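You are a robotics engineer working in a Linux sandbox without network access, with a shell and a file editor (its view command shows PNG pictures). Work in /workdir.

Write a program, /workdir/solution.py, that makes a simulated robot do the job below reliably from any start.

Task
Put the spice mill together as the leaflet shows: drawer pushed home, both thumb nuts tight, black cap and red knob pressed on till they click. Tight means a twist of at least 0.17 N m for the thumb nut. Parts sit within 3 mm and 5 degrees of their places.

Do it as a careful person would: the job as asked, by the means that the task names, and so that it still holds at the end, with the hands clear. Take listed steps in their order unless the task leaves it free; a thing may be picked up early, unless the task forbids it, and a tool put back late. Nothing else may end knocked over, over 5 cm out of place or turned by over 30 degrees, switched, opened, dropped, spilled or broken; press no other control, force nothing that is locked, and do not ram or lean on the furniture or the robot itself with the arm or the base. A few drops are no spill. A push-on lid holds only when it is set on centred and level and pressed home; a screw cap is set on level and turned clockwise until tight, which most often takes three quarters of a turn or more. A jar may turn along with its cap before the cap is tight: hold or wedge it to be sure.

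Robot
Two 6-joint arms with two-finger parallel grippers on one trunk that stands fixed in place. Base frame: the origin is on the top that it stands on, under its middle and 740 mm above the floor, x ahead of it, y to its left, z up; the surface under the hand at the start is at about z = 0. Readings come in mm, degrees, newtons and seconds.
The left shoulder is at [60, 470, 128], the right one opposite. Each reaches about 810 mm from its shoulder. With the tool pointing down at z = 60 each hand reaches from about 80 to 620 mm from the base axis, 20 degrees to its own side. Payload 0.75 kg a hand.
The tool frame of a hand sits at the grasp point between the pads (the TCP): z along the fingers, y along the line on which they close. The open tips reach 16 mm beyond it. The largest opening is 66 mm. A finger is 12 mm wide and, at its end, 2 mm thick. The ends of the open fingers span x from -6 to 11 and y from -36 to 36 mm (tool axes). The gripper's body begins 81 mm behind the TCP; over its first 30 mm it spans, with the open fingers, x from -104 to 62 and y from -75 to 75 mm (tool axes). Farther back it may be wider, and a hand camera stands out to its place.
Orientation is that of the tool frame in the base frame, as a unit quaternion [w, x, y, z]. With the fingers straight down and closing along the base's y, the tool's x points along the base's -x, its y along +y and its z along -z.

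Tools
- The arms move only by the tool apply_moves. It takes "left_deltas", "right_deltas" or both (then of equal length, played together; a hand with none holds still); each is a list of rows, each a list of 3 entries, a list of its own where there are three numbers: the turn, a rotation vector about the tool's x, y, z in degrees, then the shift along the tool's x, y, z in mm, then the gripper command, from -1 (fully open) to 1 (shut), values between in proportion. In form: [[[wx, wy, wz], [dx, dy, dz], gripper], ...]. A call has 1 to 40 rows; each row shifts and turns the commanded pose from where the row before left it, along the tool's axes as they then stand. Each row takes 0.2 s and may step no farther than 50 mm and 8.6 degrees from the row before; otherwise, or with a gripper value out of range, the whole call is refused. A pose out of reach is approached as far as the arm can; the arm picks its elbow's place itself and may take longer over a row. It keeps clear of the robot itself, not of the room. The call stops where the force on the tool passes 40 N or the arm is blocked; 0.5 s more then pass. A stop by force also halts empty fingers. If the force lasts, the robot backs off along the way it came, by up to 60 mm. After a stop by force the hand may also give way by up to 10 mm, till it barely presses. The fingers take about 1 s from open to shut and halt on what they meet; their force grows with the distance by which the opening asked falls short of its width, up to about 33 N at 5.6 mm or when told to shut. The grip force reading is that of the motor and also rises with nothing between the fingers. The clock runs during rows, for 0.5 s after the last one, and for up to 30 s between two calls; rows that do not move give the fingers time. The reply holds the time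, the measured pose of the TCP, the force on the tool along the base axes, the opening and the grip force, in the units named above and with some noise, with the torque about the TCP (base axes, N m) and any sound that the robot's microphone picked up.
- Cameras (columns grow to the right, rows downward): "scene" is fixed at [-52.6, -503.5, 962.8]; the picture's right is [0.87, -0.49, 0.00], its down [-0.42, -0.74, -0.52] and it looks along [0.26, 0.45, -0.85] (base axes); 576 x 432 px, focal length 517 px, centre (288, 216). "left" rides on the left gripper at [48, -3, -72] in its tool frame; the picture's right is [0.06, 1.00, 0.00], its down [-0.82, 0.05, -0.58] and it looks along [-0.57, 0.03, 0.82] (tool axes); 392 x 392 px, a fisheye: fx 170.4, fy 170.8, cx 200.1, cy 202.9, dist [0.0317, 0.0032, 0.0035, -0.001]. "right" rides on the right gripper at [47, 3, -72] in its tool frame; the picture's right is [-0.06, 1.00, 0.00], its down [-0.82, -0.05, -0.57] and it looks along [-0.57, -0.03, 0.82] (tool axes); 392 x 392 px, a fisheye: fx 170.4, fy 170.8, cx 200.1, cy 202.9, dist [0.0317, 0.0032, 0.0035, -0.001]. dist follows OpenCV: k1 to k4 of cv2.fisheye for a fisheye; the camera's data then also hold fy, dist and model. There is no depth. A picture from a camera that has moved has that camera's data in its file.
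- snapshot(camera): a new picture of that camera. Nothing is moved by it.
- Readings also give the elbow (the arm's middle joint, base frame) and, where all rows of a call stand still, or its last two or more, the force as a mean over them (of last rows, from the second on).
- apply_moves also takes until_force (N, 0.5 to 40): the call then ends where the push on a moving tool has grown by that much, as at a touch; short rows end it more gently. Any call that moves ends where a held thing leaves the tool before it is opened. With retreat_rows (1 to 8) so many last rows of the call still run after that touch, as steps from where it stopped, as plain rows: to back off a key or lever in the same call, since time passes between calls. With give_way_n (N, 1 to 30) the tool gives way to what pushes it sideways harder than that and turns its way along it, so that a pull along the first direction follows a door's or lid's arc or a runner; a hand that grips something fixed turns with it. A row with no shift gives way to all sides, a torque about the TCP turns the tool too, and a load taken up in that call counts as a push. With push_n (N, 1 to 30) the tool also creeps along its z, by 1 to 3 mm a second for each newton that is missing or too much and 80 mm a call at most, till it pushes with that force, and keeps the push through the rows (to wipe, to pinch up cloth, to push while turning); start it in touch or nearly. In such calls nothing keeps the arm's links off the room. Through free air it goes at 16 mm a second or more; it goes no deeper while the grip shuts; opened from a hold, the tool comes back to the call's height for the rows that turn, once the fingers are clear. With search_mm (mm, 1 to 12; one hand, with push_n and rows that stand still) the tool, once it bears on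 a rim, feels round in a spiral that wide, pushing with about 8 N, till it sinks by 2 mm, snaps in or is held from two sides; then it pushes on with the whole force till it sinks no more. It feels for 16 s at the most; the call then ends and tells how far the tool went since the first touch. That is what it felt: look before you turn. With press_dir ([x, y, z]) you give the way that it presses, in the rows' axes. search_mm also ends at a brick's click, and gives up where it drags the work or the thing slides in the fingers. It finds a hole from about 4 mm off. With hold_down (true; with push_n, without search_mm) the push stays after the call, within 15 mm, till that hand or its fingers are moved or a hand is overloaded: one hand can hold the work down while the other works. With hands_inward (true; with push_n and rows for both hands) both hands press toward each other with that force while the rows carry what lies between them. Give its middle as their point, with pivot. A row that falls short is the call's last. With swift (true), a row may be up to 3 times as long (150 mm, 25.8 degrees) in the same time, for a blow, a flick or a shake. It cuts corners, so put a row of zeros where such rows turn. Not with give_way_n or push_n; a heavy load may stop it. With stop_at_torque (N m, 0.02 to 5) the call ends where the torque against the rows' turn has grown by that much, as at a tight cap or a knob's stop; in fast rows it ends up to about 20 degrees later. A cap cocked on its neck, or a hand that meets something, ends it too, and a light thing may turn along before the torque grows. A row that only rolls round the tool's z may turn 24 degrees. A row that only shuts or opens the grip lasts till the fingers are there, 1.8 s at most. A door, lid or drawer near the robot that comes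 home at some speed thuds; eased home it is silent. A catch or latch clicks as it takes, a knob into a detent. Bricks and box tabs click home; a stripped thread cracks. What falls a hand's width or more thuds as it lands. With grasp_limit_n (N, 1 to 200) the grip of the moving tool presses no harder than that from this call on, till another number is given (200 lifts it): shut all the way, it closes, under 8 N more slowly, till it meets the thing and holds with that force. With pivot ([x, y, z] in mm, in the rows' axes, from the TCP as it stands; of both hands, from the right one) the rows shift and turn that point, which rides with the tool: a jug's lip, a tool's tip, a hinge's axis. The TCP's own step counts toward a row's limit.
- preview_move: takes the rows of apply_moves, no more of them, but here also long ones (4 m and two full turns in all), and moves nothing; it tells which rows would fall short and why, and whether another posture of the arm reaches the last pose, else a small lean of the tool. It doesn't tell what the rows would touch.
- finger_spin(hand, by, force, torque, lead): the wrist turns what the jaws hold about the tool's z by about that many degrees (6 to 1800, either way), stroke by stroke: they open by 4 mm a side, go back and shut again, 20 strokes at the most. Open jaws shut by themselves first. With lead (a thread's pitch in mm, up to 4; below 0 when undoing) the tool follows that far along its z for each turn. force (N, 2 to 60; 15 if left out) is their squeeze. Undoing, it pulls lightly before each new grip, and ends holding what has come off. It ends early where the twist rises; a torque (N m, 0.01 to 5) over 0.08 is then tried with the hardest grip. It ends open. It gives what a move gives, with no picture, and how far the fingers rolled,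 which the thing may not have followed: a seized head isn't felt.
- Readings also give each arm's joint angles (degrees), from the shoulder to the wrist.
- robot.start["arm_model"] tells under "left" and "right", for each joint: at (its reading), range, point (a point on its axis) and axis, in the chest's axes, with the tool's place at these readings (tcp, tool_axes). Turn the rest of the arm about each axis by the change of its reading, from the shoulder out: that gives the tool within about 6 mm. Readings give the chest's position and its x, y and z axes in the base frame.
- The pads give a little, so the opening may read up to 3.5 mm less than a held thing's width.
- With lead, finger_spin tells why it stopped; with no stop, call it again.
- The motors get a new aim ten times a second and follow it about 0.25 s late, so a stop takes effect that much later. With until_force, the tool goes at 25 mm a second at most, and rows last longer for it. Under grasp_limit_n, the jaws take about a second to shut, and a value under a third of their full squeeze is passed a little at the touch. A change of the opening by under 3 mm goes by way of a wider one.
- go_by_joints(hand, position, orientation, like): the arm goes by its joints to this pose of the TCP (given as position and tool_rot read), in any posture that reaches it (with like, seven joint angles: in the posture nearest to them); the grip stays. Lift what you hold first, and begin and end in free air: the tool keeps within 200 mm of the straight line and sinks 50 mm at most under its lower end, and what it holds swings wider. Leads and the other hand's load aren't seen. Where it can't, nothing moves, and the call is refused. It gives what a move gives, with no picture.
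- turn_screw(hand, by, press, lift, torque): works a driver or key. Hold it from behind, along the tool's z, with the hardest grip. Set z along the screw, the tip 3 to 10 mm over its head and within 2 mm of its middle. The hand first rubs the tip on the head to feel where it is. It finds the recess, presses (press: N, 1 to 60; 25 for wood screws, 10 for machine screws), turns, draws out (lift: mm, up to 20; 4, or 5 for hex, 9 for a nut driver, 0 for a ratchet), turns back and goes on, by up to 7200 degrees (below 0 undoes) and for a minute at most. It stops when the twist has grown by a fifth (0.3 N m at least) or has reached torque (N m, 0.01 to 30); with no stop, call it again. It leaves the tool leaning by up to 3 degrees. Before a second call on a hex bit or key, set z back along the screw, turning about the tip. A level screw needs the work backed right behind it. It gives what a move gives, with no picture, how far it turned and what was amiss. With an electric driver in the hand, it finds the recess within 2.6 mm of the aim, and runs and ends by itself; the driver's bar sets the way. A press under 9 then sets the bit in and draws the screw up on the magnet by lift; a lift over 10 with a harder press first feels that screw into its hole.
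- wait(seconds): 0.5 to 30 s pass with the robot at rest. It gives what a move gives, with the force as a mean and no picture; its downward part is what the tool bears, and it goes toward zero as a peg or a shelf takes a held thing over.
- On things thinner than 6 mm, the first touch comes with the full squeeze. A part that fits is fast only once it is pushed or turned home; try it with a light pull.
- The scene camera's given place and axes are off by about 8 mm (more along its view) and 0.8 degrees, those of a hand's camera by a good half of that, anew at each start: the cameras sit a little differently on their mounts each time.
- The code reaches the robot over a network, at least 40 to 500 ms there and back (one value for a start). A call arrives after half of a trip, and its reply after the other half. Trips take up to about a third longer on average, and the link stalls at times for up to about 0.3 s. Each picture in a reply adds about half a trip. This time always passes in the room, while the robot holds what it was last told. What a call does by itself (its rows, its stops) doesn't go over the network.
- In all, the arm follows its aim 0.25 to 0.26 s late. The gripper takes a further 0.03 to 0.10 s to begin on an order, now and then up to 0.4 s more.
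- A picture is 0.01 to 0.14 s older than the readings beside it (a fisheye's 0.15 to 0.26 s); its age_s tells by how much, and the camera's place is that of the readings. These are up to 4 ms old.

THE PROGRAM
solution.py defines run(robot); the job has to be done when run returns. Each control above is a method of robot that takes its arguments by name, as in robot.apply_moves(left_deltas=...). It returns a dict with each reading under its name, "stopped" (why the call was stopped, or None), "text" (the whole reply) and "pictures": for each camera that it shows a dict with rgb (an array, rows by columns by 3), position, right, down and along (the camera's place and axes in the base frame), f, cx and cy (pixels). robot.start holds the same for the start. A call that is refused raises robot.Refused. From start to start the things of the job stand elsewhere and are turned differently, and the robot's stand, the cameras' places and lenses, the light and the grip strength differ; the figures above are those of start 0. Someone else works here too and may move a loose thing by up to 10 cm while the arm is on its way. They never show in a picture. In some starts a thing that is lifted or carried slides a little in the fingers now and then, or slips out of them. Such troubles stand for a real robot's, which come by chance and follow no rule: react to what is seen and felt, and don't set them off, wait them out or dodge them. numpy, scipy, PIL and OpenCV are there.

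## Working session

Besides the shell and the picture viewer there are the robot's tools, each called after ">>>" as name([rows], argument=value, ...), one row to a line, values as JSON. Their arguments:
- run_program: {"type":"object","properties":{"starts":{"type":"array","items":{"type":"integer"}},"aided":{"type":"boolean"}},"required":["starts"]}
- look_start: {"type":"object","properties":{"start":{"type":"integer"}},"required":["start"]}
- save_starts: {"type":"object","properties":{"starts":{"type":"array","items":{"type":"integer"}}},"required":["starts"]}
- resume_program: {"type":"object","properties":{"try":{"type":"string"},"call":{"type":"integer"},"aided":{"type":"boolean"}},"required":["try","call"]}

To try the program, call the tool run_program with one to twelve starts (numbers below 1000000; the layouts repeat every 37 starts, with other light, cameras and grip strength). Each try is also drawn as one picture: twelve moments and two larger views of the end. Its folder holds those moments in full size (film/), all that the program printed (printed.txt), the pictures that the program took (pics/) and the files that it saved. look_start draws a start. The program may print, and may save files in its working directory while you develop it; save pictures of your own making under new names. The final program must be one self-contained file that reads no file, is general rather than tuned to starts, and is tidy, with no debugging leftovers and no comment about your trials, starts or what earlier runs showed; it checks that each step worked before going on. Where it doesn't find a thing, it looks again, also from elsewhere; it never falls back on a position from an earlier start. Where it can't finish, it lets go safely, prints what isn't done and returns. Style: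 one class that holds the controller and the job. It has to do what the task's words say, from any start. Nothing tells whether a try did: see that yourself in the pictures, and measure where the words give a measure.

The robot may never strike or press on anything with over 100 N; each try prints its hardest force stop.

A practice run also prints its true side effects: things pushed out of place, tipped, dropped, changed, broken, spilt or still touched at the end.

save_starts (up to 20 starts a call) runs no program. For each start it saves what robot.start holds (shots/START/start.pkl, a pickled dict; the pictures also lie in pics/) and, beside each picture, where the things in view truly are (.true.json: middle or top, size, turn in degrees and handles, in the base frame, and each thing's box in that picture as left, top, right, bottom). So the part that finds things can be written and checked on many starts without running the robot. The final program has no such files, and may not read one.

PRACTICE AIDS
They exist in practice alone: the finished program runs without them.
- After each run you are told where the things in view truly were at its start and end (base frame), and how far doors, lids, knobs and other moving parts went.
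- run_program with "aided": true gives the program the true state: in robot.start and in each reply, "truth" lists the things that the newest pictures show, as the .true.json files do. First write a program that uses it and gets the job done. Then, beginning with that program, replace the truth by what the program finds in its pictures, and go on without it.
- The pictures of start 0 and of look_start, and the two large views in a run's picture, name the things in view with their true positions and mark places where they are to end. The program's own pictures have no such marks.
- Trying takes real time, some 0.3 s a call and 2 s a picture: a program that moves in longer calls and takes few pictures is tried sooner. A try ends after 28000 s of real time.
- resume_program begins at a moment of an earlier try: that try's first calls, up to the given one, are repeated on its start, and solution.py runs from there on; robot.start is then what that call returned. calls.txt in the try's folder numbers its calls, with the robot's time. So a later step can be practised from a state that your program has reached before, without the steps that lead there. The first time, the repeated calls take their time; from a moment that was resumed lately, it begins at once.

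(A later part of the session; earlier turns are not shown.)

```bash
cd /workdir && cat src/f_parts.py src/i_find.py
```

```text
# ---------------------------------------------------------------- the things on the table

STUDS = (-42.0, 42.0)
CRANK_THROW = 70.0
DRAWER_NOSE, DRAWER_KNOB = np.array([0, 55.5, 0]), np.array([0, -55, 18.5])
SPINDLE_SQUARE, KNOB_SEAT = np.array([0, 0, 164.5]), np.array([CRANK_THROW, 0, 157])
LEAFLET_LEAN, SPINDLE_LYING = 27.0, 96.0
LOOK_ALIKES = {'drawer': ((Z, 9 * Y), (Y, 17.7 * Z)), 'ring burr': ((X, 11.4 * Z),),
               'hopper': ((X, 23 * Z),), 'thumb nut': ((X, 9.5 * Z),), 'black cap': ((X, 7 * Z),),
               'crank': ((X, 2 * Z), (Z, 35 * X)), 'red knob': ((X, 18 * Z),)}
HOLDERS = {'spindle': shift(70, 75, 6), 'bridge': shift(-43, 15, 25)}

MILL = shape([box((-70, 70), (-115, 60), (0, 12)), box((-52.2, 52.2), (-52.2, 52.2), (12, 80)),
              box((-36, 36), (-52.25, -52.2), (57, 72)),
              box((-25, 25), (-25, 25), (74, 80), cut=True), rod(18, 52, 74, cut=True),
              box((-29.7, 29.7), (-52.2, 44), (12, 52), cut=True, mouth=-Y),
              rod(8, 55, 64), rod(4.5, 57, 64, cut=True)]
             + [rod(6, 80, 127.5, at=(x, 0)) for x in STUDS]
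             + [rod(3, 127.5, 148, at=(x, 0)) for x in STUDS], 5.0, 45)
WORKS_BOARD = shape([box((-120, 120), (-115, 115), (0, 17))], 9.0, 8)
CRANK_BOARD = shape([box((-100, 100), (-80, 80), (0, 10))], 7.0, 8)
LEAFLET = shape([box((-210, 210), (0, 1), (0, 297))], 12.0, 4)

DRAWER = shape([box((-27.7, 27.7), (-33.2, 55.5), (0, 35.5)),
                box((-29.4, 29.4), (-37.7, -33.2), (0, 35.5)),
                box((-23.9, 23.9), (-33.2, 51.8), (3.7, 35.5), cut=True),
                lathe([(-55, 4.5), (-52.3, 7.4), (-37.7, 3.2)], at=(0, 18.5), axis=1)], 4.0, 45)
RING = shape([rod(16.7, 0, 8.7), box((-24, 24), (-24, 24), (8.7, 14)), rod(18.5, 14, 26),
              lathe([(0, 13), (26, 15)], cut=True)], 3.0)
SPINDLE = shape([rod(4, 0, 8.5), lathe([(8.5, 13), (21, 13), (36.6, 6)]), rod(4.1, 36.6, 95.3),
                 box((-3, 3), (-3, 3), (95.3, 110.6)), rod(2.6, 110.6, 121)], 2.5)
SPINDLE_HEAD = shape([rod(4.1, 80, 95.3)] + SPINDLE.solids[3:], 1.5)
HOPPER = shape([lathe([(0, 22.4), (10.5, 22.4), (27, 28.3), (45.5, 29)]),
                lathe([(0, 20.2), (10.5, 20.2), (27, 26.3), (45.5, 27.4)], cut=True)], 3.5, 60)
BRIDGE = shape([box((-54, 54), (-11, 11), (0, 8)), rod(4.4, 0, 8, cut=True)]
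               + [rod(3.4, 0, 8, at=(x, 0), cut=True) for x in STUDS], 3.0)
NUT = shape([rod(7, 0, 5), rod(12.4, 5, 14), rod(3, 0, 14, cut=True)], 2.0)
SPACER = shape([rod(9, 0, 17.5), rod(4.4, 0, 17.5, cut=True)], 2.0)
CRANK = shape([rod(11, 0, 14), box((0, 71), (-7.9, 7.9), (0, 4)), rod(7.9, 0, 4, at=(71, 0)),
               rod(3.8, 4, 19, at=(CRANK_THROW, 0)), rod(2.5, 19, 21, at=(CRANK_THROW, 0), edges=False),
               box((-3.1, 3.1), (-3.1, 3.1), (0, 14), cut=True)], 2.5)
KNOB = shape([lathe([(0, 9), (16, 9), (21, 12), (30.3, 12.6), (36, 8)]), rod(3.7, 0, 0.4)], 2.2)
CAP = shape([rod(8, 0, 14), lathe([(14, 6), (16, 1)], edges=False), rod(2.8, 0, 0.4)], 1.8)

MILL_BULK = shape([box((-54, 54), (-54, 54), (0, 82), edges=False),
                   box((-56, 56), (-28, 28), (82, 150), edges=False)], probes=8)
POLE = shape([rod(55, 0, 90, edges=False), rod(32, 90, 900, edges=False)])
ARM_BASE = shape([rod(105, 0, 25, edges=False), rod(75, 25, 170, edges=False)])
OTHER_WORK = shape([box((100, 900), (235, 700), (0, 130), edges=False)])
UNSURVEYED = shape([box((100, 900), (-900, 900), (0, 150), edges=False),
                    box((520, 900), (-900, 900), (0, 270), edges=False)])


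def part_list():
    """The parts in the leaflet's order.

    tone is the part's lightness, redness and yellowness against the table. seat is its place on
    the mill, and period the turn after which it fits again. It is held at grip, where it is width
    wide, with the hand turned by a multiple of grip_step from grip_yaw. stops are the heights
    over the seat at which it meets something, and rest that to which it sinks without force.
    """
    def part(name, form, tone, seat, period, grip, width, stops, rest=0, grip_yaw=0, grip_step=15):
        return Record(name=name, form=form, tone=tone, seat=shift(*seat), period=period,
                      grip=np.array(grip, float), width=width, stops=stops, rest=rest,
                      grip_yaw=grip_yaw, grip_step=grip_step, holder=HOLDERS.get(name),
                      flips=[turn(180 * axis, about) for axis, about in LOOK_ALIKES.get(name, ())],
                      place=None, held=None, move=None, lost=False, seated=False, done=False)

    brass = (0.8, 0.09, 0.55)
    return [
        part('drawer', DRAWER, (0.88, 0.12, 0.24), (0, -19.5, 15), 360, (0, -14, 25), 55.4, (),
             grip_yaw=90, grip_step=360),
        part('ring burr', RING, (0.72, 0.01, 0), (0, 0, 67), 90, (0, 0, 24), 37, (50, 14)),
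        part('spindle', SPINDLE, (0.5, 0.09, 0.2), (0, 0, 56.5), 90, (0, 0, 88), 8.2, (35.5,)),
        part('hopper', HOPPER, (0.45, 0.27, 0.45), (0, 0, 81), 0, (0, 0, 38), 57.5, (97.5, 12)),
        part('bridge', BRIDGE, (0.47, 0.01, 0), (0, 0, 127.5), 180, (0, 0, 4), 22, (50, 20.5),
             grip_step=180),
        part('thumb nut', NUT, brass, (STUDS[0], 0, 135.5), 0, (0, 0, 9.5), 24.6, (12.5,), 5.5),
        part('thumb nut', NUT, brass, (STUDS[1], 0, 135.5), 0, (0, 0, 9.5), 24.6, (12.5,), 5.5),
        part('spacer', SPACER, (1.3, 0.01, 0), (0, 0, 135.5), 0, (0, 0, 11), 18, (42,)),
        part('crank', CRANK, (0.9, 0.01, 0), (0, 0, 153), 360, (0, 0, 11), 22, (24.5,)),
        part('red knob', KNOB, (0.67, 0.5, 0.18), KNOB_SEAT, 0, (0, 0, 26), 24.6, (17,), 3),
        part('black cap', CAP, (0.42, 0.01, 0), (0, 0, 167.5), 0, (0, 0, 9), 16, (10,), 3)]


def opening_for(part):
    return min(max(part.width + 15, 24), 66)


def way_out(part):
    """The direction in which a part comes off the mill."""
    return -Y if part.form is DRAWER else Z


def off_colour(part, tones):
    """How unlike the part's colour these tones are; about 1 is usual for the part itself."""
    light, red, yellow = part.tone
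    return ((np.log(tones[..., 0] / light) / 0.35) ** 2 + ((tones[..., 1] - red) / 0.08) ** 2
            + ((tones[..., 2] - yellow) / (0.07 + 0.35 * yellow)) ** 2)

    # ------------------------------------------------------------ finding the parts

    def floor_at(self, points):
        """The height of the table, a board or the mill's plate under the points."""
        floor = np.zeros(np.shape(points)[:-1])
        for name in ('works board', 'crank board', 'mill'):
            thing = self.fixtures[name]
            slab = thing.form.solids[0]
            flat = apply(inv(thing.place), np.multiply(points, (1, 1, 0)) + Z * 5)
            floor = np.where(depth_in(slab, flat) > 0, slab.high[2], floor)
        return floor

    def off_limits(self, points):
        """Which points lie in or behind the leaflet, or among the things of other work."""
        inside = apply(inv(self.fixtures['leaflet'].place), points)
        return ((inside[..., 1] > -10) & (np.abs(inside[..., 0]) < LEAFLET.high[0] + 10)
                | (points[..., 1] > self.fixtures['other work'].place[1, 3] + OTHER_WORK.low[1] - 5))

    def spots(self, views):
        """Points over the table round which the pictures' edges run in many directions."""
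        points = GROUND + (self.floor_at(GROUND) + 12)[..., None] * Z
        mill = inv(self.fixtures['mill'].place)
        total, weights = 0.0, 1e-9
        for view in views:
            strength = view.tensor[..., 2] / (view.tensor[..., 2] + 4.0) * view.free
            busy = cv2.GaussianBlur(strength, (0, 0), 3.5) - norm(edge_field(view, 3.5), axis=2)
            inside = apply(inv(view.camera), points).astype(np.float32)
            pixels, distance = project(view.lens, inside), norm(inside, axis=-1)
            weight = sample(view.free, pixels) * (200 / distance) ** 6 * (distance < 420)
            weight[weight > 0] *= ~hidden_by(MILL_BULK, apply(mill, points[weight > 0]),
                                             (mill @ view.camera)[:3, 3])
            total, weights = total + sample(busy, pixels) * weight, weights + weight
        busy = cv2.GaussianBlur(total / weights, (0, 0), 1.2)
        busy[self.off_limits(points)] = 0
        for foot, radius in [((0, 0), 70)] + [(arm.shoulder[:2], 115) for arm in self.arms]:
            busy[norm(points[..., :2] - foot, axis=-1) < radius] = 0
        peaks = (busy == cv2.dilate(busy, np.ones((7, 7)))) & (busy > 0.25)
        bonus = np.minimum(0.6 * busy[peaks] - 0.33, 0)
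        return sorted(zip(points[peaks], bonus), key=lambda spot: -spot[1])

    def resting(self, form, point, rotation):
        """The shape with this rotation, set down with its middle over the point."""
        place = pose(point, rotation) @ shift(*-form.middle)
        return shift(z=self.floor_at(point) - apply(place, form.points)[:, 2].min()) @ place

    def stances(self, part, point, tilts):
        """The ways in which a part may stand or lie round a point."""
        step, period = 12 if part.form.reach > 45 else 18, part.period or 1
        return [self.resting(part.form, point, rot(Z * yaw) @ rot(Y * tilt) @ rot(Z * roll))
                for tilt in tilts for roll in range(0, period if tilt % 180 else 1, 90)
                for yaw in range(0, 360 if tilt % 180 else period, step)]

    def merit(self, views, part, score, place):
        """A fit's score, less what its colour and its whereabouts speak against it."""
        points = apply(place, part.form.points)
        height = (points[:, 2] - self.floor_at(points)).min()
        tone = np.median(self.tones(views, apply(place, part.form.core), 4), axis=0)
        slack = norm(views[-1].camera[:3, 3] - points[0]) / 30 + 9 * (part.holder is not None)
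        return (score - 0.015 * min(off_colour(part, tone), 25)
                - 0.3 * self.off_limits(points).any() - 0.008 * max(abs(height) - slack, 0))

    def polish(self, views, part, place):
        """Fits a rough place of a part to pictures, each of which may be a little off."""
        form, count = part.form, len(views)
        place, _ = self.home_in(views, form, place, np.array([2, 2, 2, 8, 8, 6]), 1.6, 300)
        backs = [inv(view.camera) for view in views]

        def layout(x):
            slips = [(0, 0)] + list(x[6:].reshape(-1, 2))
            return [shift(*slip) @ back @ nudge(place, x[:6], form.middle)
                    for slip, back in zip(slips, backs)]

        items = [(view, form, self.covers(view.camera)) for view in views]
        x = fit_edges(items, layout, (4, 4, 2, 8, 8, 8) + (2, 2) * (count - 1),
                      (2.5, 2, 1.5, 1.2)).x
        score = np.mean([evidence(view, form, seen, covers)
                         for (view, _, covers), seen in zip(items, layout(x))])
        place = nudge(place, x[:6], form.middle)
        return self.merit(views, part, score, place), place

    def is_taken(self, point, part):
        """Whether another part is known to lie at this point."""
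        for other in self.parts:
            if other is not part and other.place is not None:
                inside = apply(inv(other.place), point)
                if np.all((inside > other.form.low - 6) & (inside < other.form.high + 6)):
                    return True
        return False

    def search(self, part, views, spots, tilts):
        """Places near the spots that look like the part, the best first."""
        form, rough = part.form, []
        patch = np.stack(np.meshgrid(*[np.arange(-12, 13, 4)] * 2, [0]), -1).reshape(-1, 3)
        for spot, bonus in spots:
            near = self.nearest_views(views, spot, 3)
            if (near and not self.is_taken(spot, part)
                    and off_colour(part, self.tones(near, spot + patch, 4)).min() < 4):
                found = self.scan(near[:2], form, self.stances(part, spot, tilts),
                                  *((40, 4) if form.reach > 40 else (15, 3)))
                rough += [(self.merit(near, part, score, place) + bonus, bonus, place, near)
                          for score, place in found[:2]]
        rough.sort(key=lambda lead: -lead[0])
        leads = []
        for _, bonus, place, near in rough[:10]:
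            merit, place = self.polish(near, part, place)
            if not self.is_taken(apply(place, form.middle), part):
                leads.append((merit + bonus, place))
        leads.sort(key=lambda lead: -lead[0])
        middles = [apply(place, form.middle) for _, place in leads]
        return [place for k, (merit, place) in enumerate(leads) if merit > -0.05
                and all(norm(middles[k] - other) > 25 for other in middles[:k])]

    def peer(self, point, distance, besides=None):
        """A view of a point from a hand that hovers over it; besides is a view to differ from."""
        tools = np.array([pose(point, hand_rotation(yaw, lean)) @ shift(z=-distance - more)
                          for more in (0, 35, 80) for lean in (0, 25) for yaw in range(0, 360, 30)])
        mill, options = inv(self.fixtures['mill'].place), []
        for arm in self.free_arms():
            costs = self.posture_costs(arm, tools, tools @ shift(z=-15), 66, room=15)
            for tool, cost in zip(tools, costs):
                eye = (tool @ arm.mount)[:3, 3]
                if np.isfinite(cost):
                    cost += 30 * hidden_by(MILL_BULK, apply(mill, [point]), apply(mill, eye))[0]
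                    cost += norm(eye - point) / 40 + norm(self.joints_for(arm, tool) - arm.q) / 150
                    if besides is not None:
                        cost += 9 * (arm is not besides.arm) - norm(eye - besides.camera[:3, 3]) / 35
                    options.append((cost, arm, tool))
        if not options:
            raise Trouble('no hand can look there')
        _, arm, tool = min(options, key=lambda option: option[0])
        self.take_turn(arm)
        self.set_opening(arm, 66)
        self.travel(arm, tool)
        return self.look(arm)

    def recognise(self, part, views, lead, reach):
        """How the part lies near a lead, judged from close views; with the merit."""
        form, point = part.form, apply(lead, part.form.middle)
        fits = [self.polish(views, part, lead)]
        for tilt in range(0, 181, 30):
            if tilt == 0 or part.lost or not part.period or max(fit[0] for fit in fits) < 0.2:
                found = self.scan(views, form, self.stances(part, point, [tilt]), reach, 3)
                fits += [self.polish(views, part, place) for _, place in found[:2]]
        best = max(fits, key=lambda fit: fit[0])
        merit, place = max([best] + [self.polish(views, part, best[1] @ flip) for flip in part.flips],
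                           key=lambda fit: fit[0])
        if (form is SPACER or form is BRIDGE) and tilt_of(place) > 90:
            place = place @ turn(180 * X, form.middle)
        return merit, place

    def confirm(self, part, lead):
        """Looks at a lead from two sides; if the part is there, notes how it lies."""
        part.place, form = lead, part.form
        above = apply(lead, form.points)[:, 2].max() - apply(lead, form.middle)[2]
        views = [self.peer(apply(lead, form.middle), above + 58)]
        merit, place = self.recognise(part, views, lead, 18)
        self.note('first', merit, part, place)
        if merit > 0.06:
            views.append(self.peer(apply(place, form.middle), above + 30, views[0]))
            merit, place = self.recognise(part, views, place, 6)
            self.note('second', merit, part, place)
        found = (merit > (0.1 if form is SPINDLE else 0.17)
                 and not self.is_taken(apply(place, form.middle), part))
        if found and form is SPINDLE and part.holder is not None and tilt_of(place) < 10:
            upright = self.fixtures['works board'].place @ part.holder
            if norm(apply(upright, part.grip) - apply(place, part.grip)) < 20:
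                place = upright
        part.place, part.lost = place if found else None, not found
        return found

    def leads_in(self, views, part, tilts=(0, 90, 180)):
        return self.search(part, views, self.spots(views), tilts)

    def locate(self, part, leads):
        """Finds the part: at one of the leads, else round about, else anywhere on the table."""
        if any(self.confirm(part, lead) for lead in leads[:3]):
            return
        if leads:
            point = apply(leads[0], part.form.middle) * (1, 1, 0)
            views = [self.peer(point, 170)]
            views.append(self.peer(point, 170, views[0]))
            if any(self.confirm(part, lead) for lead in self.leads_in(views, part)[:2]):
                return
        height = 200 + 30 * self.part(SPINDLE).seated
        views = [view for arm in self.free_arms() for view in self.look_around(arm, height)]
        if not any(self.confirm(part, lead) for lead in self.leads_in(views, part)[:4]):
            raise Trouble('the %s is nowhere to be seen' % part.name)

    def look_for(self, part):
        """Finds a part that has been let go or moved, beginning where it was last."""
        leads = []
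        if part.place is not None:
            leads = [self.resting(part.form, apply(part.place, part.form.middle), part.place[:3, :3])]
        self.locate(part, leads)

    def find_parts(self):
        """Picks the parts out of the survey, the large ones first, and looks at each closely."""
        spots, leads = self.spots(self.views), []
        for part in sorted(self.parts, key=lambda part: (part.holder is None, -part.form.reach)):
            if part.holder is None:
                found = self.search(part, self.views, spots, (0,) if part.period else (0, 80))
            else:
                found = [self.fixtures['works board'].place @ part.holder]
            part.place = found[0] if found else None
            leads.append((part, found))
        leads.sort(key=lambda entry: -entry[1][0][1, 3] if entry[1] else np.inf)
        for part, found in leads:
            self.locate(part, found)

    def find_mill(self):
        """Finds the mill again after it has been moved."""
        mill = self.fixtures['mill']
        arm = max(self.free_arms(), key=lambda arm: arm.side * mill.place[1, 3])
        views = self.nearest_views(self.look_around(arm, 240), apply(mill.place, 40 * Z), 4)
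        start = self.level(mill.place)
        start[2, 3] = 0
        places = [start @ turn(Z * yaw) for yaw in range(-32, 33, 8)]
        found = [self.home_in(views, MILL, place, np.array([3, 3, 0, 0, 0, 3]), 2.0, 200)
                 for _, place in self.scan(views, MILL, places, 115, 5)[:4]]
        self.move_mill(max(found, key=lambda entry: entry[1])[0])
        self.fit_mill(self.peer(apply(mill.place, 155 * Z), 75), 8)
        self.mill_lost = False
```

```bash
cd /workdir && cat src/j_plan.py src/k_pick.py
```

```text
    # ------------------------------------------------------------ choosing a grasp

    def posture_costs(self, arm, tools, backs, width, but=(), room=0.2):
        """How awkward and how tight each pose of the tool is, with the way back from it."""
        costs, rows, joints = np.full(len(tools), np.inf), [], []
        for row in np.flatnonzero(tools[:, 2, 2] < -0.6):
            near = self.joints_for(arm, tools[row], 3.0)
            far = None if near is None else self.joints_for(arm, backs[row], 3.0)
            if far is not None and np.abs(far - near).max() < 60:
                rows.append(row)
                joints.append([near, (2 * near + far) / 3, far])
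        if rows:
            q = np.array(joints)
            gaps = self.clearance(arm, q.reshape(-1, 6), width, but).reshape(-1, 3).min(1)
            awkward = (np.maximum(q[..., 2] - 135, 0) / 12 + np.maximum(q[..., 4] - 108, 0) / 8
                       + np.maximum(25 - q[..., 4], 0) / 8 + np.maximum(48 - q[..., 2], 0) / 10
                       + np.maximum(np.abs(q[..., 5]) - 140, 0) / 20) ** 2
            tight = 0.5 * np.maximum(3.5 - gaps, 0) ** 2 + 0.05 * np.maximum(12 - gaps, 0)
            costs[rows] = np.where(gaps > room, awkward.max(1) + tight, np.inf)
        lean = np.degrees(np.arccos(np.clip(-tools[:, 2, 2], -1, 1)))
        return (costs + (lean / 25) ** 2 + arm.reluctance
                + self.whim * self.random.random(len(costs)))

    def grasps(self, part, place, leans):
        """Poses of the tool in the part's frame, raised where the tips would touch the floor."""
        yaws = range(part.grip_yaw, part.grip_yaw + 360, part.grip_step)
        tools = np.array([place @ pose(part.grip, hand_rotation(yaw, lean)) @ shift(-PAD_X, 0, -PAD_Z)
                          for lean in leans for yaw in yaws])
        half = opening_for(part) / 2
        tips = apply(tools, [(x, y, TIP) for x in (-1.1, 8.5)
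                             for y in (-half - 6, -half, half, half + 6)])
        tools[:, 2, 3] += np.clip(2 - (tips[..., 2] - self.floor_at(tips)).min(1), 0, 5.5).round()
        return inv(place) @ tools

    def pick_costs(self, arm, part, place, grasps):
        tools = place @ grasps
        kept, part.place = part.place, place
        costs = self.posture_costs(arm, tools, tools @ shift(z=-APPROACH), opening_for(part))
        part.place = kept
        end_on = (part.form is SPINDLE) * np.clip(grasps[:, 2, 0] - 0.1, 0, 0.3)
        return costs + (tools[:, 2, 1] / 0.25) ** 2 + 20 * end_on

    def put_costs(self, arm, part, goals, entries, grasps, room=0.2):
        """For each goal of the part and each grasp; entries are where the part comes from."""
        tools, backs = ((np.array(a)[:, None] @ grasps).reshape(-1, 4, 4) for a in (goals, entries))
        _, first, index = np.unique(np.round(tools.reshape(-1, 16) + 0.00123, 2), axis=0,
                                    return_index=True, return_inverse=True)
        costs = self.posture_costs(arm, tools[first], backs[first], part.width + 7, [part], room)
        return costs[index].reshape(len(goals), -1)

    def seat_goals(self, part):
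        """The ways that the part may sit on the mill, and where each one is entered."""
        mill = self.fixtures['mill'].place
        if part.form is DRAWER:
            return ([mill @ part.seat @ shift(y=-DRAWER_LEFT_OUT)],
                    [mill @ part.seat @ shift(0, -DRAWER_ENTRY, 6)])
        goals = [mill @ part.seat @ turn(Z * yaw) for yaw in range(0, 360, part.period or 15)]
        return goals, [goal @ shift(z=part.stops[0] + 20) for goal in goals]

    def best_move(self, part, goals, entries, later=None):
        """The cheapest arm, grasp and goal for taking the part to one of the goals;
        for goals on the table, later is what each one costs afterwards."""
        best, leans = Record(cost=np.inf), STEEP_LEANS if tilt_of(part.place) > 35 else LEANS
        grasps = self.grasps(part, part.place, leans)
        if later is not None:
            grasps = np.vstack([grasps, self.grasps(part, goals[0], leans)])
        for arm in self.arms:
            picks = self.pick_costs(arm, part, part.place, grasps)
            rows = np.flatnonzero(picks < picks.min() + 12)
            if len(rows):
                costs = self.put_costs(arm, part, goals, entries, grasps[rows]) + picks[rows]
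                if later is not None:
                    costs = costs + later[:, None]
                goal, grasp = np.unravel_index(costs.argmin(), costs.shape)
                if costs.min() < best.cost:
                    best = Record(cost=costs.min(), arm=arm, grasp=grasps[rows[grasp]],
                                  goal=goals[goal], final=False)
        return best

    def free_places(self, part, rotations, most):
        """Places on the table or the crank board where the part, so turned, has room."""
        form, mill = part.form, self.fixtures['mill'].place
        spots = GROUND[30:135:11, 70:305:11].reshape(-1, 3)
        spots = spots[(self.floor_at(spots) < 11) & ~self.off_limits(spots + 30 * X)]
        if part.form is not DRAWER and not self.part(DRAWER).seated:
            spots = spots[norm(spots - apply(mill, -150 * Y), axis=1) > 70 + form.reach]
        things = [thing for thing in list(self.fixtures.values()) + self.parts
                  if thing is not part and thing.place is not None]
        taken = cKDTree(np.vstack([apply(thing.place, thing.form.points) for thing in things])[:, :2])
        outline = np.stack(np.meshgrid(*np.linspace(form.low, form.high, 5).T), -1).reshape(-1, 3)
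        floors = self.floor_at(spots)[:, None] * Z
        places = np.vstack([pose(spots + floors) @ self.resting(form, 0 * Z, rotation)
                            for rotation in rotations])
        room = taken.query(apply(places, outline)[..., :2], distance_upper_bound=30)[0].min(1)
        worth = np.minimum(room, 30) + self.random.uniform(0, 12, len(room))
        return [places[k] for k in np.argsort(-worth) if room[k] > 12][:most]

    def relay_move(self, part):
        """The best move to a free place from which the part can be taken to its seat."""
        period = part.period or 30
        places = self.free_places(part, [rot(Z * yaw) for yaw in range(0, period, 30)],
                                  200 if period == 360 else 25)
        if not places:
            return Record(cost=np.inf)
        later, grasps = np.full(len(places), np.inf), self.grasps(part, places[0], LEANS)
        for arm in self.arms:
            seats = self.put_costs(arm, part, *self.seat_goals(part), grasps).min(0)
            rows = np.argsort(seats)[:min(40, np.isfinite(seats).sum())]
            if len(rows):
                later = np.minimum(later, [
                    (self.pick_costs(arm, part, place, grasps[rows]) + seats[rows]).min()
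                    for place in places])
        rows = np.argsort(later)[:100 if period == 360 else 12]
        goals = [places[row] @ turn(Z * yaw) for row in rows for yaw in range(0, 360, period)]
        move = self.best_move(part, goals, shift(z=40) @ np.array(goals),
                              2 * np.repeat(later[rows], 360 // period))
        move.cost = move.cost / 2 + 3
        return move

    def aside_move(self, arm, part, grasp):
        """The best move to a free place with this grasp, leaving the part as upright as can be.

        A part that will not stand is laid down with its top toward the shoulder.
        """
        repose = SPINDLE_LYING if part.form is SPINDLE else 0
        rotations = [hand_rotation(yaw, lean) @ grasp[:3, :3].T
                     for yaw in range(0, 360, 30) for lean in range(-50, 51, 5)]
        least = min(abs(tilt_of(rotation) - repose) for rotation in rotations)
        goals = np.array(self.free_places(
            part, [r for r in rotations if abs(tilt_of(r) - repose) < least + 11], 700))
        if not len(goals):
            return Record(cost=np.inf)
        tilts = np.array([tilt_of(goal) for goal in goals])
        outward = (goals[:, :2, 2] * unit(goals[:, :2, 3] - arm.shoulder[:2])).sum(1)
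        costs = (self.put_costs(arm, part, goals, shift(z=40) @ goals, grasp[None])[:, 0]
                 + np.abs(tilts - repose) / 4 + 5 * (tilts > 25) * (1 + outward))
        return Record(cost=costs.min(), arm=arm, grasp=grasp, goal=goals[costs.argmin()], final=False)

    def tumble_move(self, part):
        """A move that leaves a part more upright, or better placed, than it lies."""
        moves = [Record(cost=np.inf)]
        for slant in range(45, -1, -9):
            lean = tilt_of(part.place) - slant
            grasps = self.grasps(part, part.place, (lean, -lean))
            for arm in self.arms:
                picks = self.pick_costs(arm, part, part.place, grasps)
                for row in np.argsort(picks)[:min(2, np.isfinite(picks).sum())]:
                    moves.append(self.aside_move(arm, part, grasps[row]))
                    moves[-1].cost += picks[row]
            if sum(move.cost < 60 for move in moves) > 2:
                break
        return min(moves, key=lambda move: move.cost)

    def plan(self, part):
        """The part's next move: to its seat, or to a place from which that goes better."""
        move = self.best_move(part, *self.seat_goals(part))
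        move.final = True
        if move.cost > 4.5 + self.whim and part.form is not SPINDLE:
            move = min(move, self.relay_move(part), key=lambda move: move.cost)
        if np.isinf(move.cost):
            move = self.tumble_move(part)
        if np.isinf(move.cost):
            raise Trouble('no hand gets a hold of the %s' % part.name)
        self.note('plan', (move.cost, move.arm.name, move.final, np.degrees(np.arcsin(-move.grasp[2, 0]))))
        return move

    def share_out_nuts(self):
        """Gives each thumb nut the stud that it gets to best."""
        nuts = [part for part in self.parts if part.form is NUT]
        costs = []
        for _ in range(2):
            nuts[0].seat, nuts[1].seat = nuts[1].seat, nuts[0].seat
            costs.append(sum(min(self.best_move(nut, *self.seat_goals(nut)).cost, 8) for nut in nuts))
        if costs[0] < costs[1]:
            nuts[0].seat, nuts[1].seat = nuts[1].seat, nuts[0].seat

    # ------------------------------------------------------------ measuring close up

    def level(self, place):
        """The place with its tilt taken out."""
        return pose(place[:3, 3], rot(swing(place[:3, 2], Z)) @ place[:3, :3])

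    def refit(self, part, views, spread, tilt):
        """Fits a part that lies on the table to pictures; says how well it fits."""
        form, place = part.form, part.place
        if spread > 2:
            sigma = np.array([spread, spread, 1.5, tilt, tilt, 4 * (part.period > 0)])
            place, _ = self.home_in(views, form, place, sigma, 1.0 + spread / 3)
        backs = [inv(view.camera) for view in views]
        start = np.r_[apply(place, form.middle) - apply(part.place, form.middle),
                      rotvec(place @ inv(part.place))]
        found = fit_edges([(view, form, self.covers(view.camera)) for view in views],
                          lambda x: [back @ nudge(part.place, x, form.middle) for back in backs],
                          (3 * spread, 3 * spread, 1.5, tilt, tilt, 10), (3, 2, 1.5, 1.2, 1.2), start)
        part.place = nudge(part.place, found.x, form.middle)
        return found.score

    def fit_held(self, view, part, slack):
        """Measures how the part lies in the fingers, and looks wider where it has slid.

        It slides up or down rather than across, so the fit is made in a frame that hangs plumb.
        """
        down = -self.tool_at(view.arm)[2, :3]
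        plumb = turn(-Y * heading(down[[2, 0]]))
        seen, held = Record(**{**vars(view), 'camera': plumb @ view.arm.mount}), plumb @ part.held
        back = inv(seen.camera)

        def fit(slack, place):
            across = slack if part.form.reach > 40 else 0.4 + 0.2 * slack
            sigma = np.array([across, 0.5, slack, 1.0, 1.5 * slack, 1.5])
            if slack > 1:
                place, _ = self.home_in([seen], part.form, place, 0.7 * sigma, 2.5)
            start = np.r_[apply(place, part.grip) - apply(held, part.grip), rotvec(place @ inv(held))]
            found = fit_edges([(view, part.form, ())], lambda x: [back @ nudge(held, x, part.grip)],
                              sigma, (3, 2, 1.5, 1.2, 1.2), start)
            return found.score, inv(plumb) @ nudge(held, found.x, part.grip)

        score, part.held = fit(slack, held)
        if score < 0.7 * part.usual_fit:
            wide, place = max((fit(5, nudge(held, (0, 0, 0, 0, pitch, 0), part.grip))
                               for pitch in (0, -12, 12, -24, 24)), key=lambda entry: entry[0])
            self.note('wide', (score, wide, part.usual_fit))
            if wide > score + 0.06:
                score, part.held = wide, place
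        return score

    def fit_slide(self, view, spindle):
        """Measures only how far the held spindle has slid; its burr is lost against the ring."""
        item, seen = (view, SPINDLE_HEAD, ()), inv(view.arm.mount) @ spindle.held
        found = max((fit_edges([item], lambda x: [seen @ shift(z=x[0])], [4], (2, 1.5, 1.2), [start])
                     for start in (0, 4, -4, -8, -12)),
                    key=lambda fit: fit.score - 0.008 * abs(fit.x[0]))
        spindle.held = spindle.held @ shift(z=found.x[0])
        return found.score

    def move_mill(self, place):
        self.fixtures['mill'].place = place
        for part in self.parts:
            if part.seated:
                part.place = place @ part.sits

    def assembly(self, view, place, bare=False):
        """The edges that a view shows of the mill at a place and, unless bare, of what is on it."""
        things = [(MILL, pose())] + [(part.form, part.sits) for part in self.parts if part.seated]
        covers = [(form, inv(view.camera) @ place @ sits) for form, sits in things]
        held, points, tangents = view.arm.holding, [], []
        if held is not None:
            covers.append((held.form, inv(view.arm.mount) @ held.held))
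        for k, (form, sits) in enumerate(things[:1] if bare else things):
            found = visible_edges(view, form, covers[k][1], covers[:k] + covers[k + 1:])
            points.append(apply(sits, found[0]))
            tangents.append(found[1] @ sits[:3, :3].T)
        return wire(points, tangents, 100 * Z)

    def fit_mill(self, view, slack):
        """Measures where the mill lies as seen from this hand."""
        place, back = self.fixtures['mill'].place, inv(view.camera)

        def fit(form, guess, spread):
            start = np.r_[apply(guess, form.middle) - apply(place, form.middle),
                          rotvec(guess @ inv(place))]
            found = fit_edges([(view, form, ())], lambda x: [back @ nudge(place, x, form.middle)],
                              spread * np.array([2, 2, 2, .5, .5, .7]), (4, 3, 2, 1.5, 1.2), start)
            return found.score, nudge(place, found.x, form.middle)

        edges = self.assembly(view, place)
        fits = [fit(edges, place, slack)]
        for spread in (3, 5, 8, 8, 12):
            if max(score for score, _ in fits) < 0.24 or spread <= max(slack, 3):
                guess, _ = self.home_in([view], edges, place,
                                        spread * np.array([1, 1, .6, .15, .15, .25]), 1 + spread / 3)
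                fits.append(fit(edges, guess, spread))
        score, guess = max(fits, key=lambda entry: entry[0])
        if norm(apply(guess, edges.middle) - apply(place, edges.middle)) > 2:
            score, guess = fit(self.assembly(view, guess), guess, max(slack, 5))
        if score < 0.17 and fit(self.assembly(view, guess, True), guess, max(slack, 5))[0] < 0.16:
            self.mill_lost = True
            raise Trouble('the mill is not where it was')
        self.move_mill(guess)
        return score

    # ------------------------------------------------------------ picking up

    def check_on(self, arm, part, spread):
        """Measures a part that the hand is closing in on."""
        before = part.place
        tilt = 3.0 if tilt_of(before) > 6 else 0.2 if part.holder is not None else 1.0
        score = self.refit(part, [self.look(arm)], spread, tilt)
        part.usual_fit = score
        self.note('check', score, part)
        if score < (0.04 if part.form is SPINDLE else 0.12):
            part.place, part.lost = before, True
            raise Trouble('the %s is no longer there' % part.name)

    def pick(self, arm, part, grasp):
        self.take_turn(arm)
        self.set_opening(arm, opening_for(part))
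        self.travel(arm, part.place @ grasp @ shift(z=-APPROACH))
        self.check_on(arm, part, 5)
        for _ in range(3):
            tool = part.place @ grasp
            self.reach(arm, tool @ shift(z=-18), tool[:3, 2], 1.2)
            self.check_on(arm, part, 3)
            if norm((inv(self.tool_at(arm)) @ part.place @ grasp)[:2, 3]) < 1.3:
                break
        self.close_in(arm, part.place @ grasp)
        self.check_on(arm, part, 2)
        held = inv(self.tool_at(arm)) @ part.place
        self.set_opening(arm, 0, grasp_limit_n=200)
        self.note('shut', arm.width, part)
        if abs(arm.width - part.width) > 4:
            part.lost = True
            raise Trouble('the fingers missed the %s' % part.name)
        held[1, 3] -= apply(held, part.grip)[1]
        part.held, part.place, arm.holding = held, None, part
        self.lift(arm, 30 if part.holder is None else 45)
        if part.form is not SPINDLE:
            score = self.fit_held(self.look(arm), part, 2.0)
            self.note('held', score, part)

    def release(self, arm, part):
        self.relax(arm)
        self.set_opening(arm, part.width + 9)
        part.place, part.holder, arm.holding = self.tool_at(arm) @ part.held, None, None

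    def set_down(self, arm, part, goal):
        self.travel(arm, shift(z=40) @ goal @ inv(part.held))
        self.fit_held(self.look(arm), part, 2.0)
        self.reach(arm, shift(z=14) @ goal @ inv(part.held), -Z, 2.0)
        self.go_on(arm, shift(z=-3) @ goal @ inv(part.held))
        self.release(arm, part)
        part.lost = True
        self.lift(arm, 40)

    def fetch(self, part):
        """Gets the part into a hand that can put it on the mill; gives that arm and the goal."""
        for _ in range(7):
            if not any(arm.holding is part for arm in self.arms):
                if part.lost:
                    self.look_for(part)
                part.move = self.plan(part)
                self.pick(part.move.arm, part, part.move.grasp)
            arm = part.move.arm
            if not part.move.final:
                self.set_down(arm, part, part.move.goal)
                continue
            goals, entries = self.seat_goals(part)
            costs = self.put_costs(arm, part, goals, entries, inv(part.held)[None], -2)
            if np.isfinite(costs.min()):
                return arm, inv(self.fixtures['mill'].place) @ goals[costs.argmin()]
            self.put_aside()
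        raise Trouble('the %s does not come to lie well' % part.name)
```

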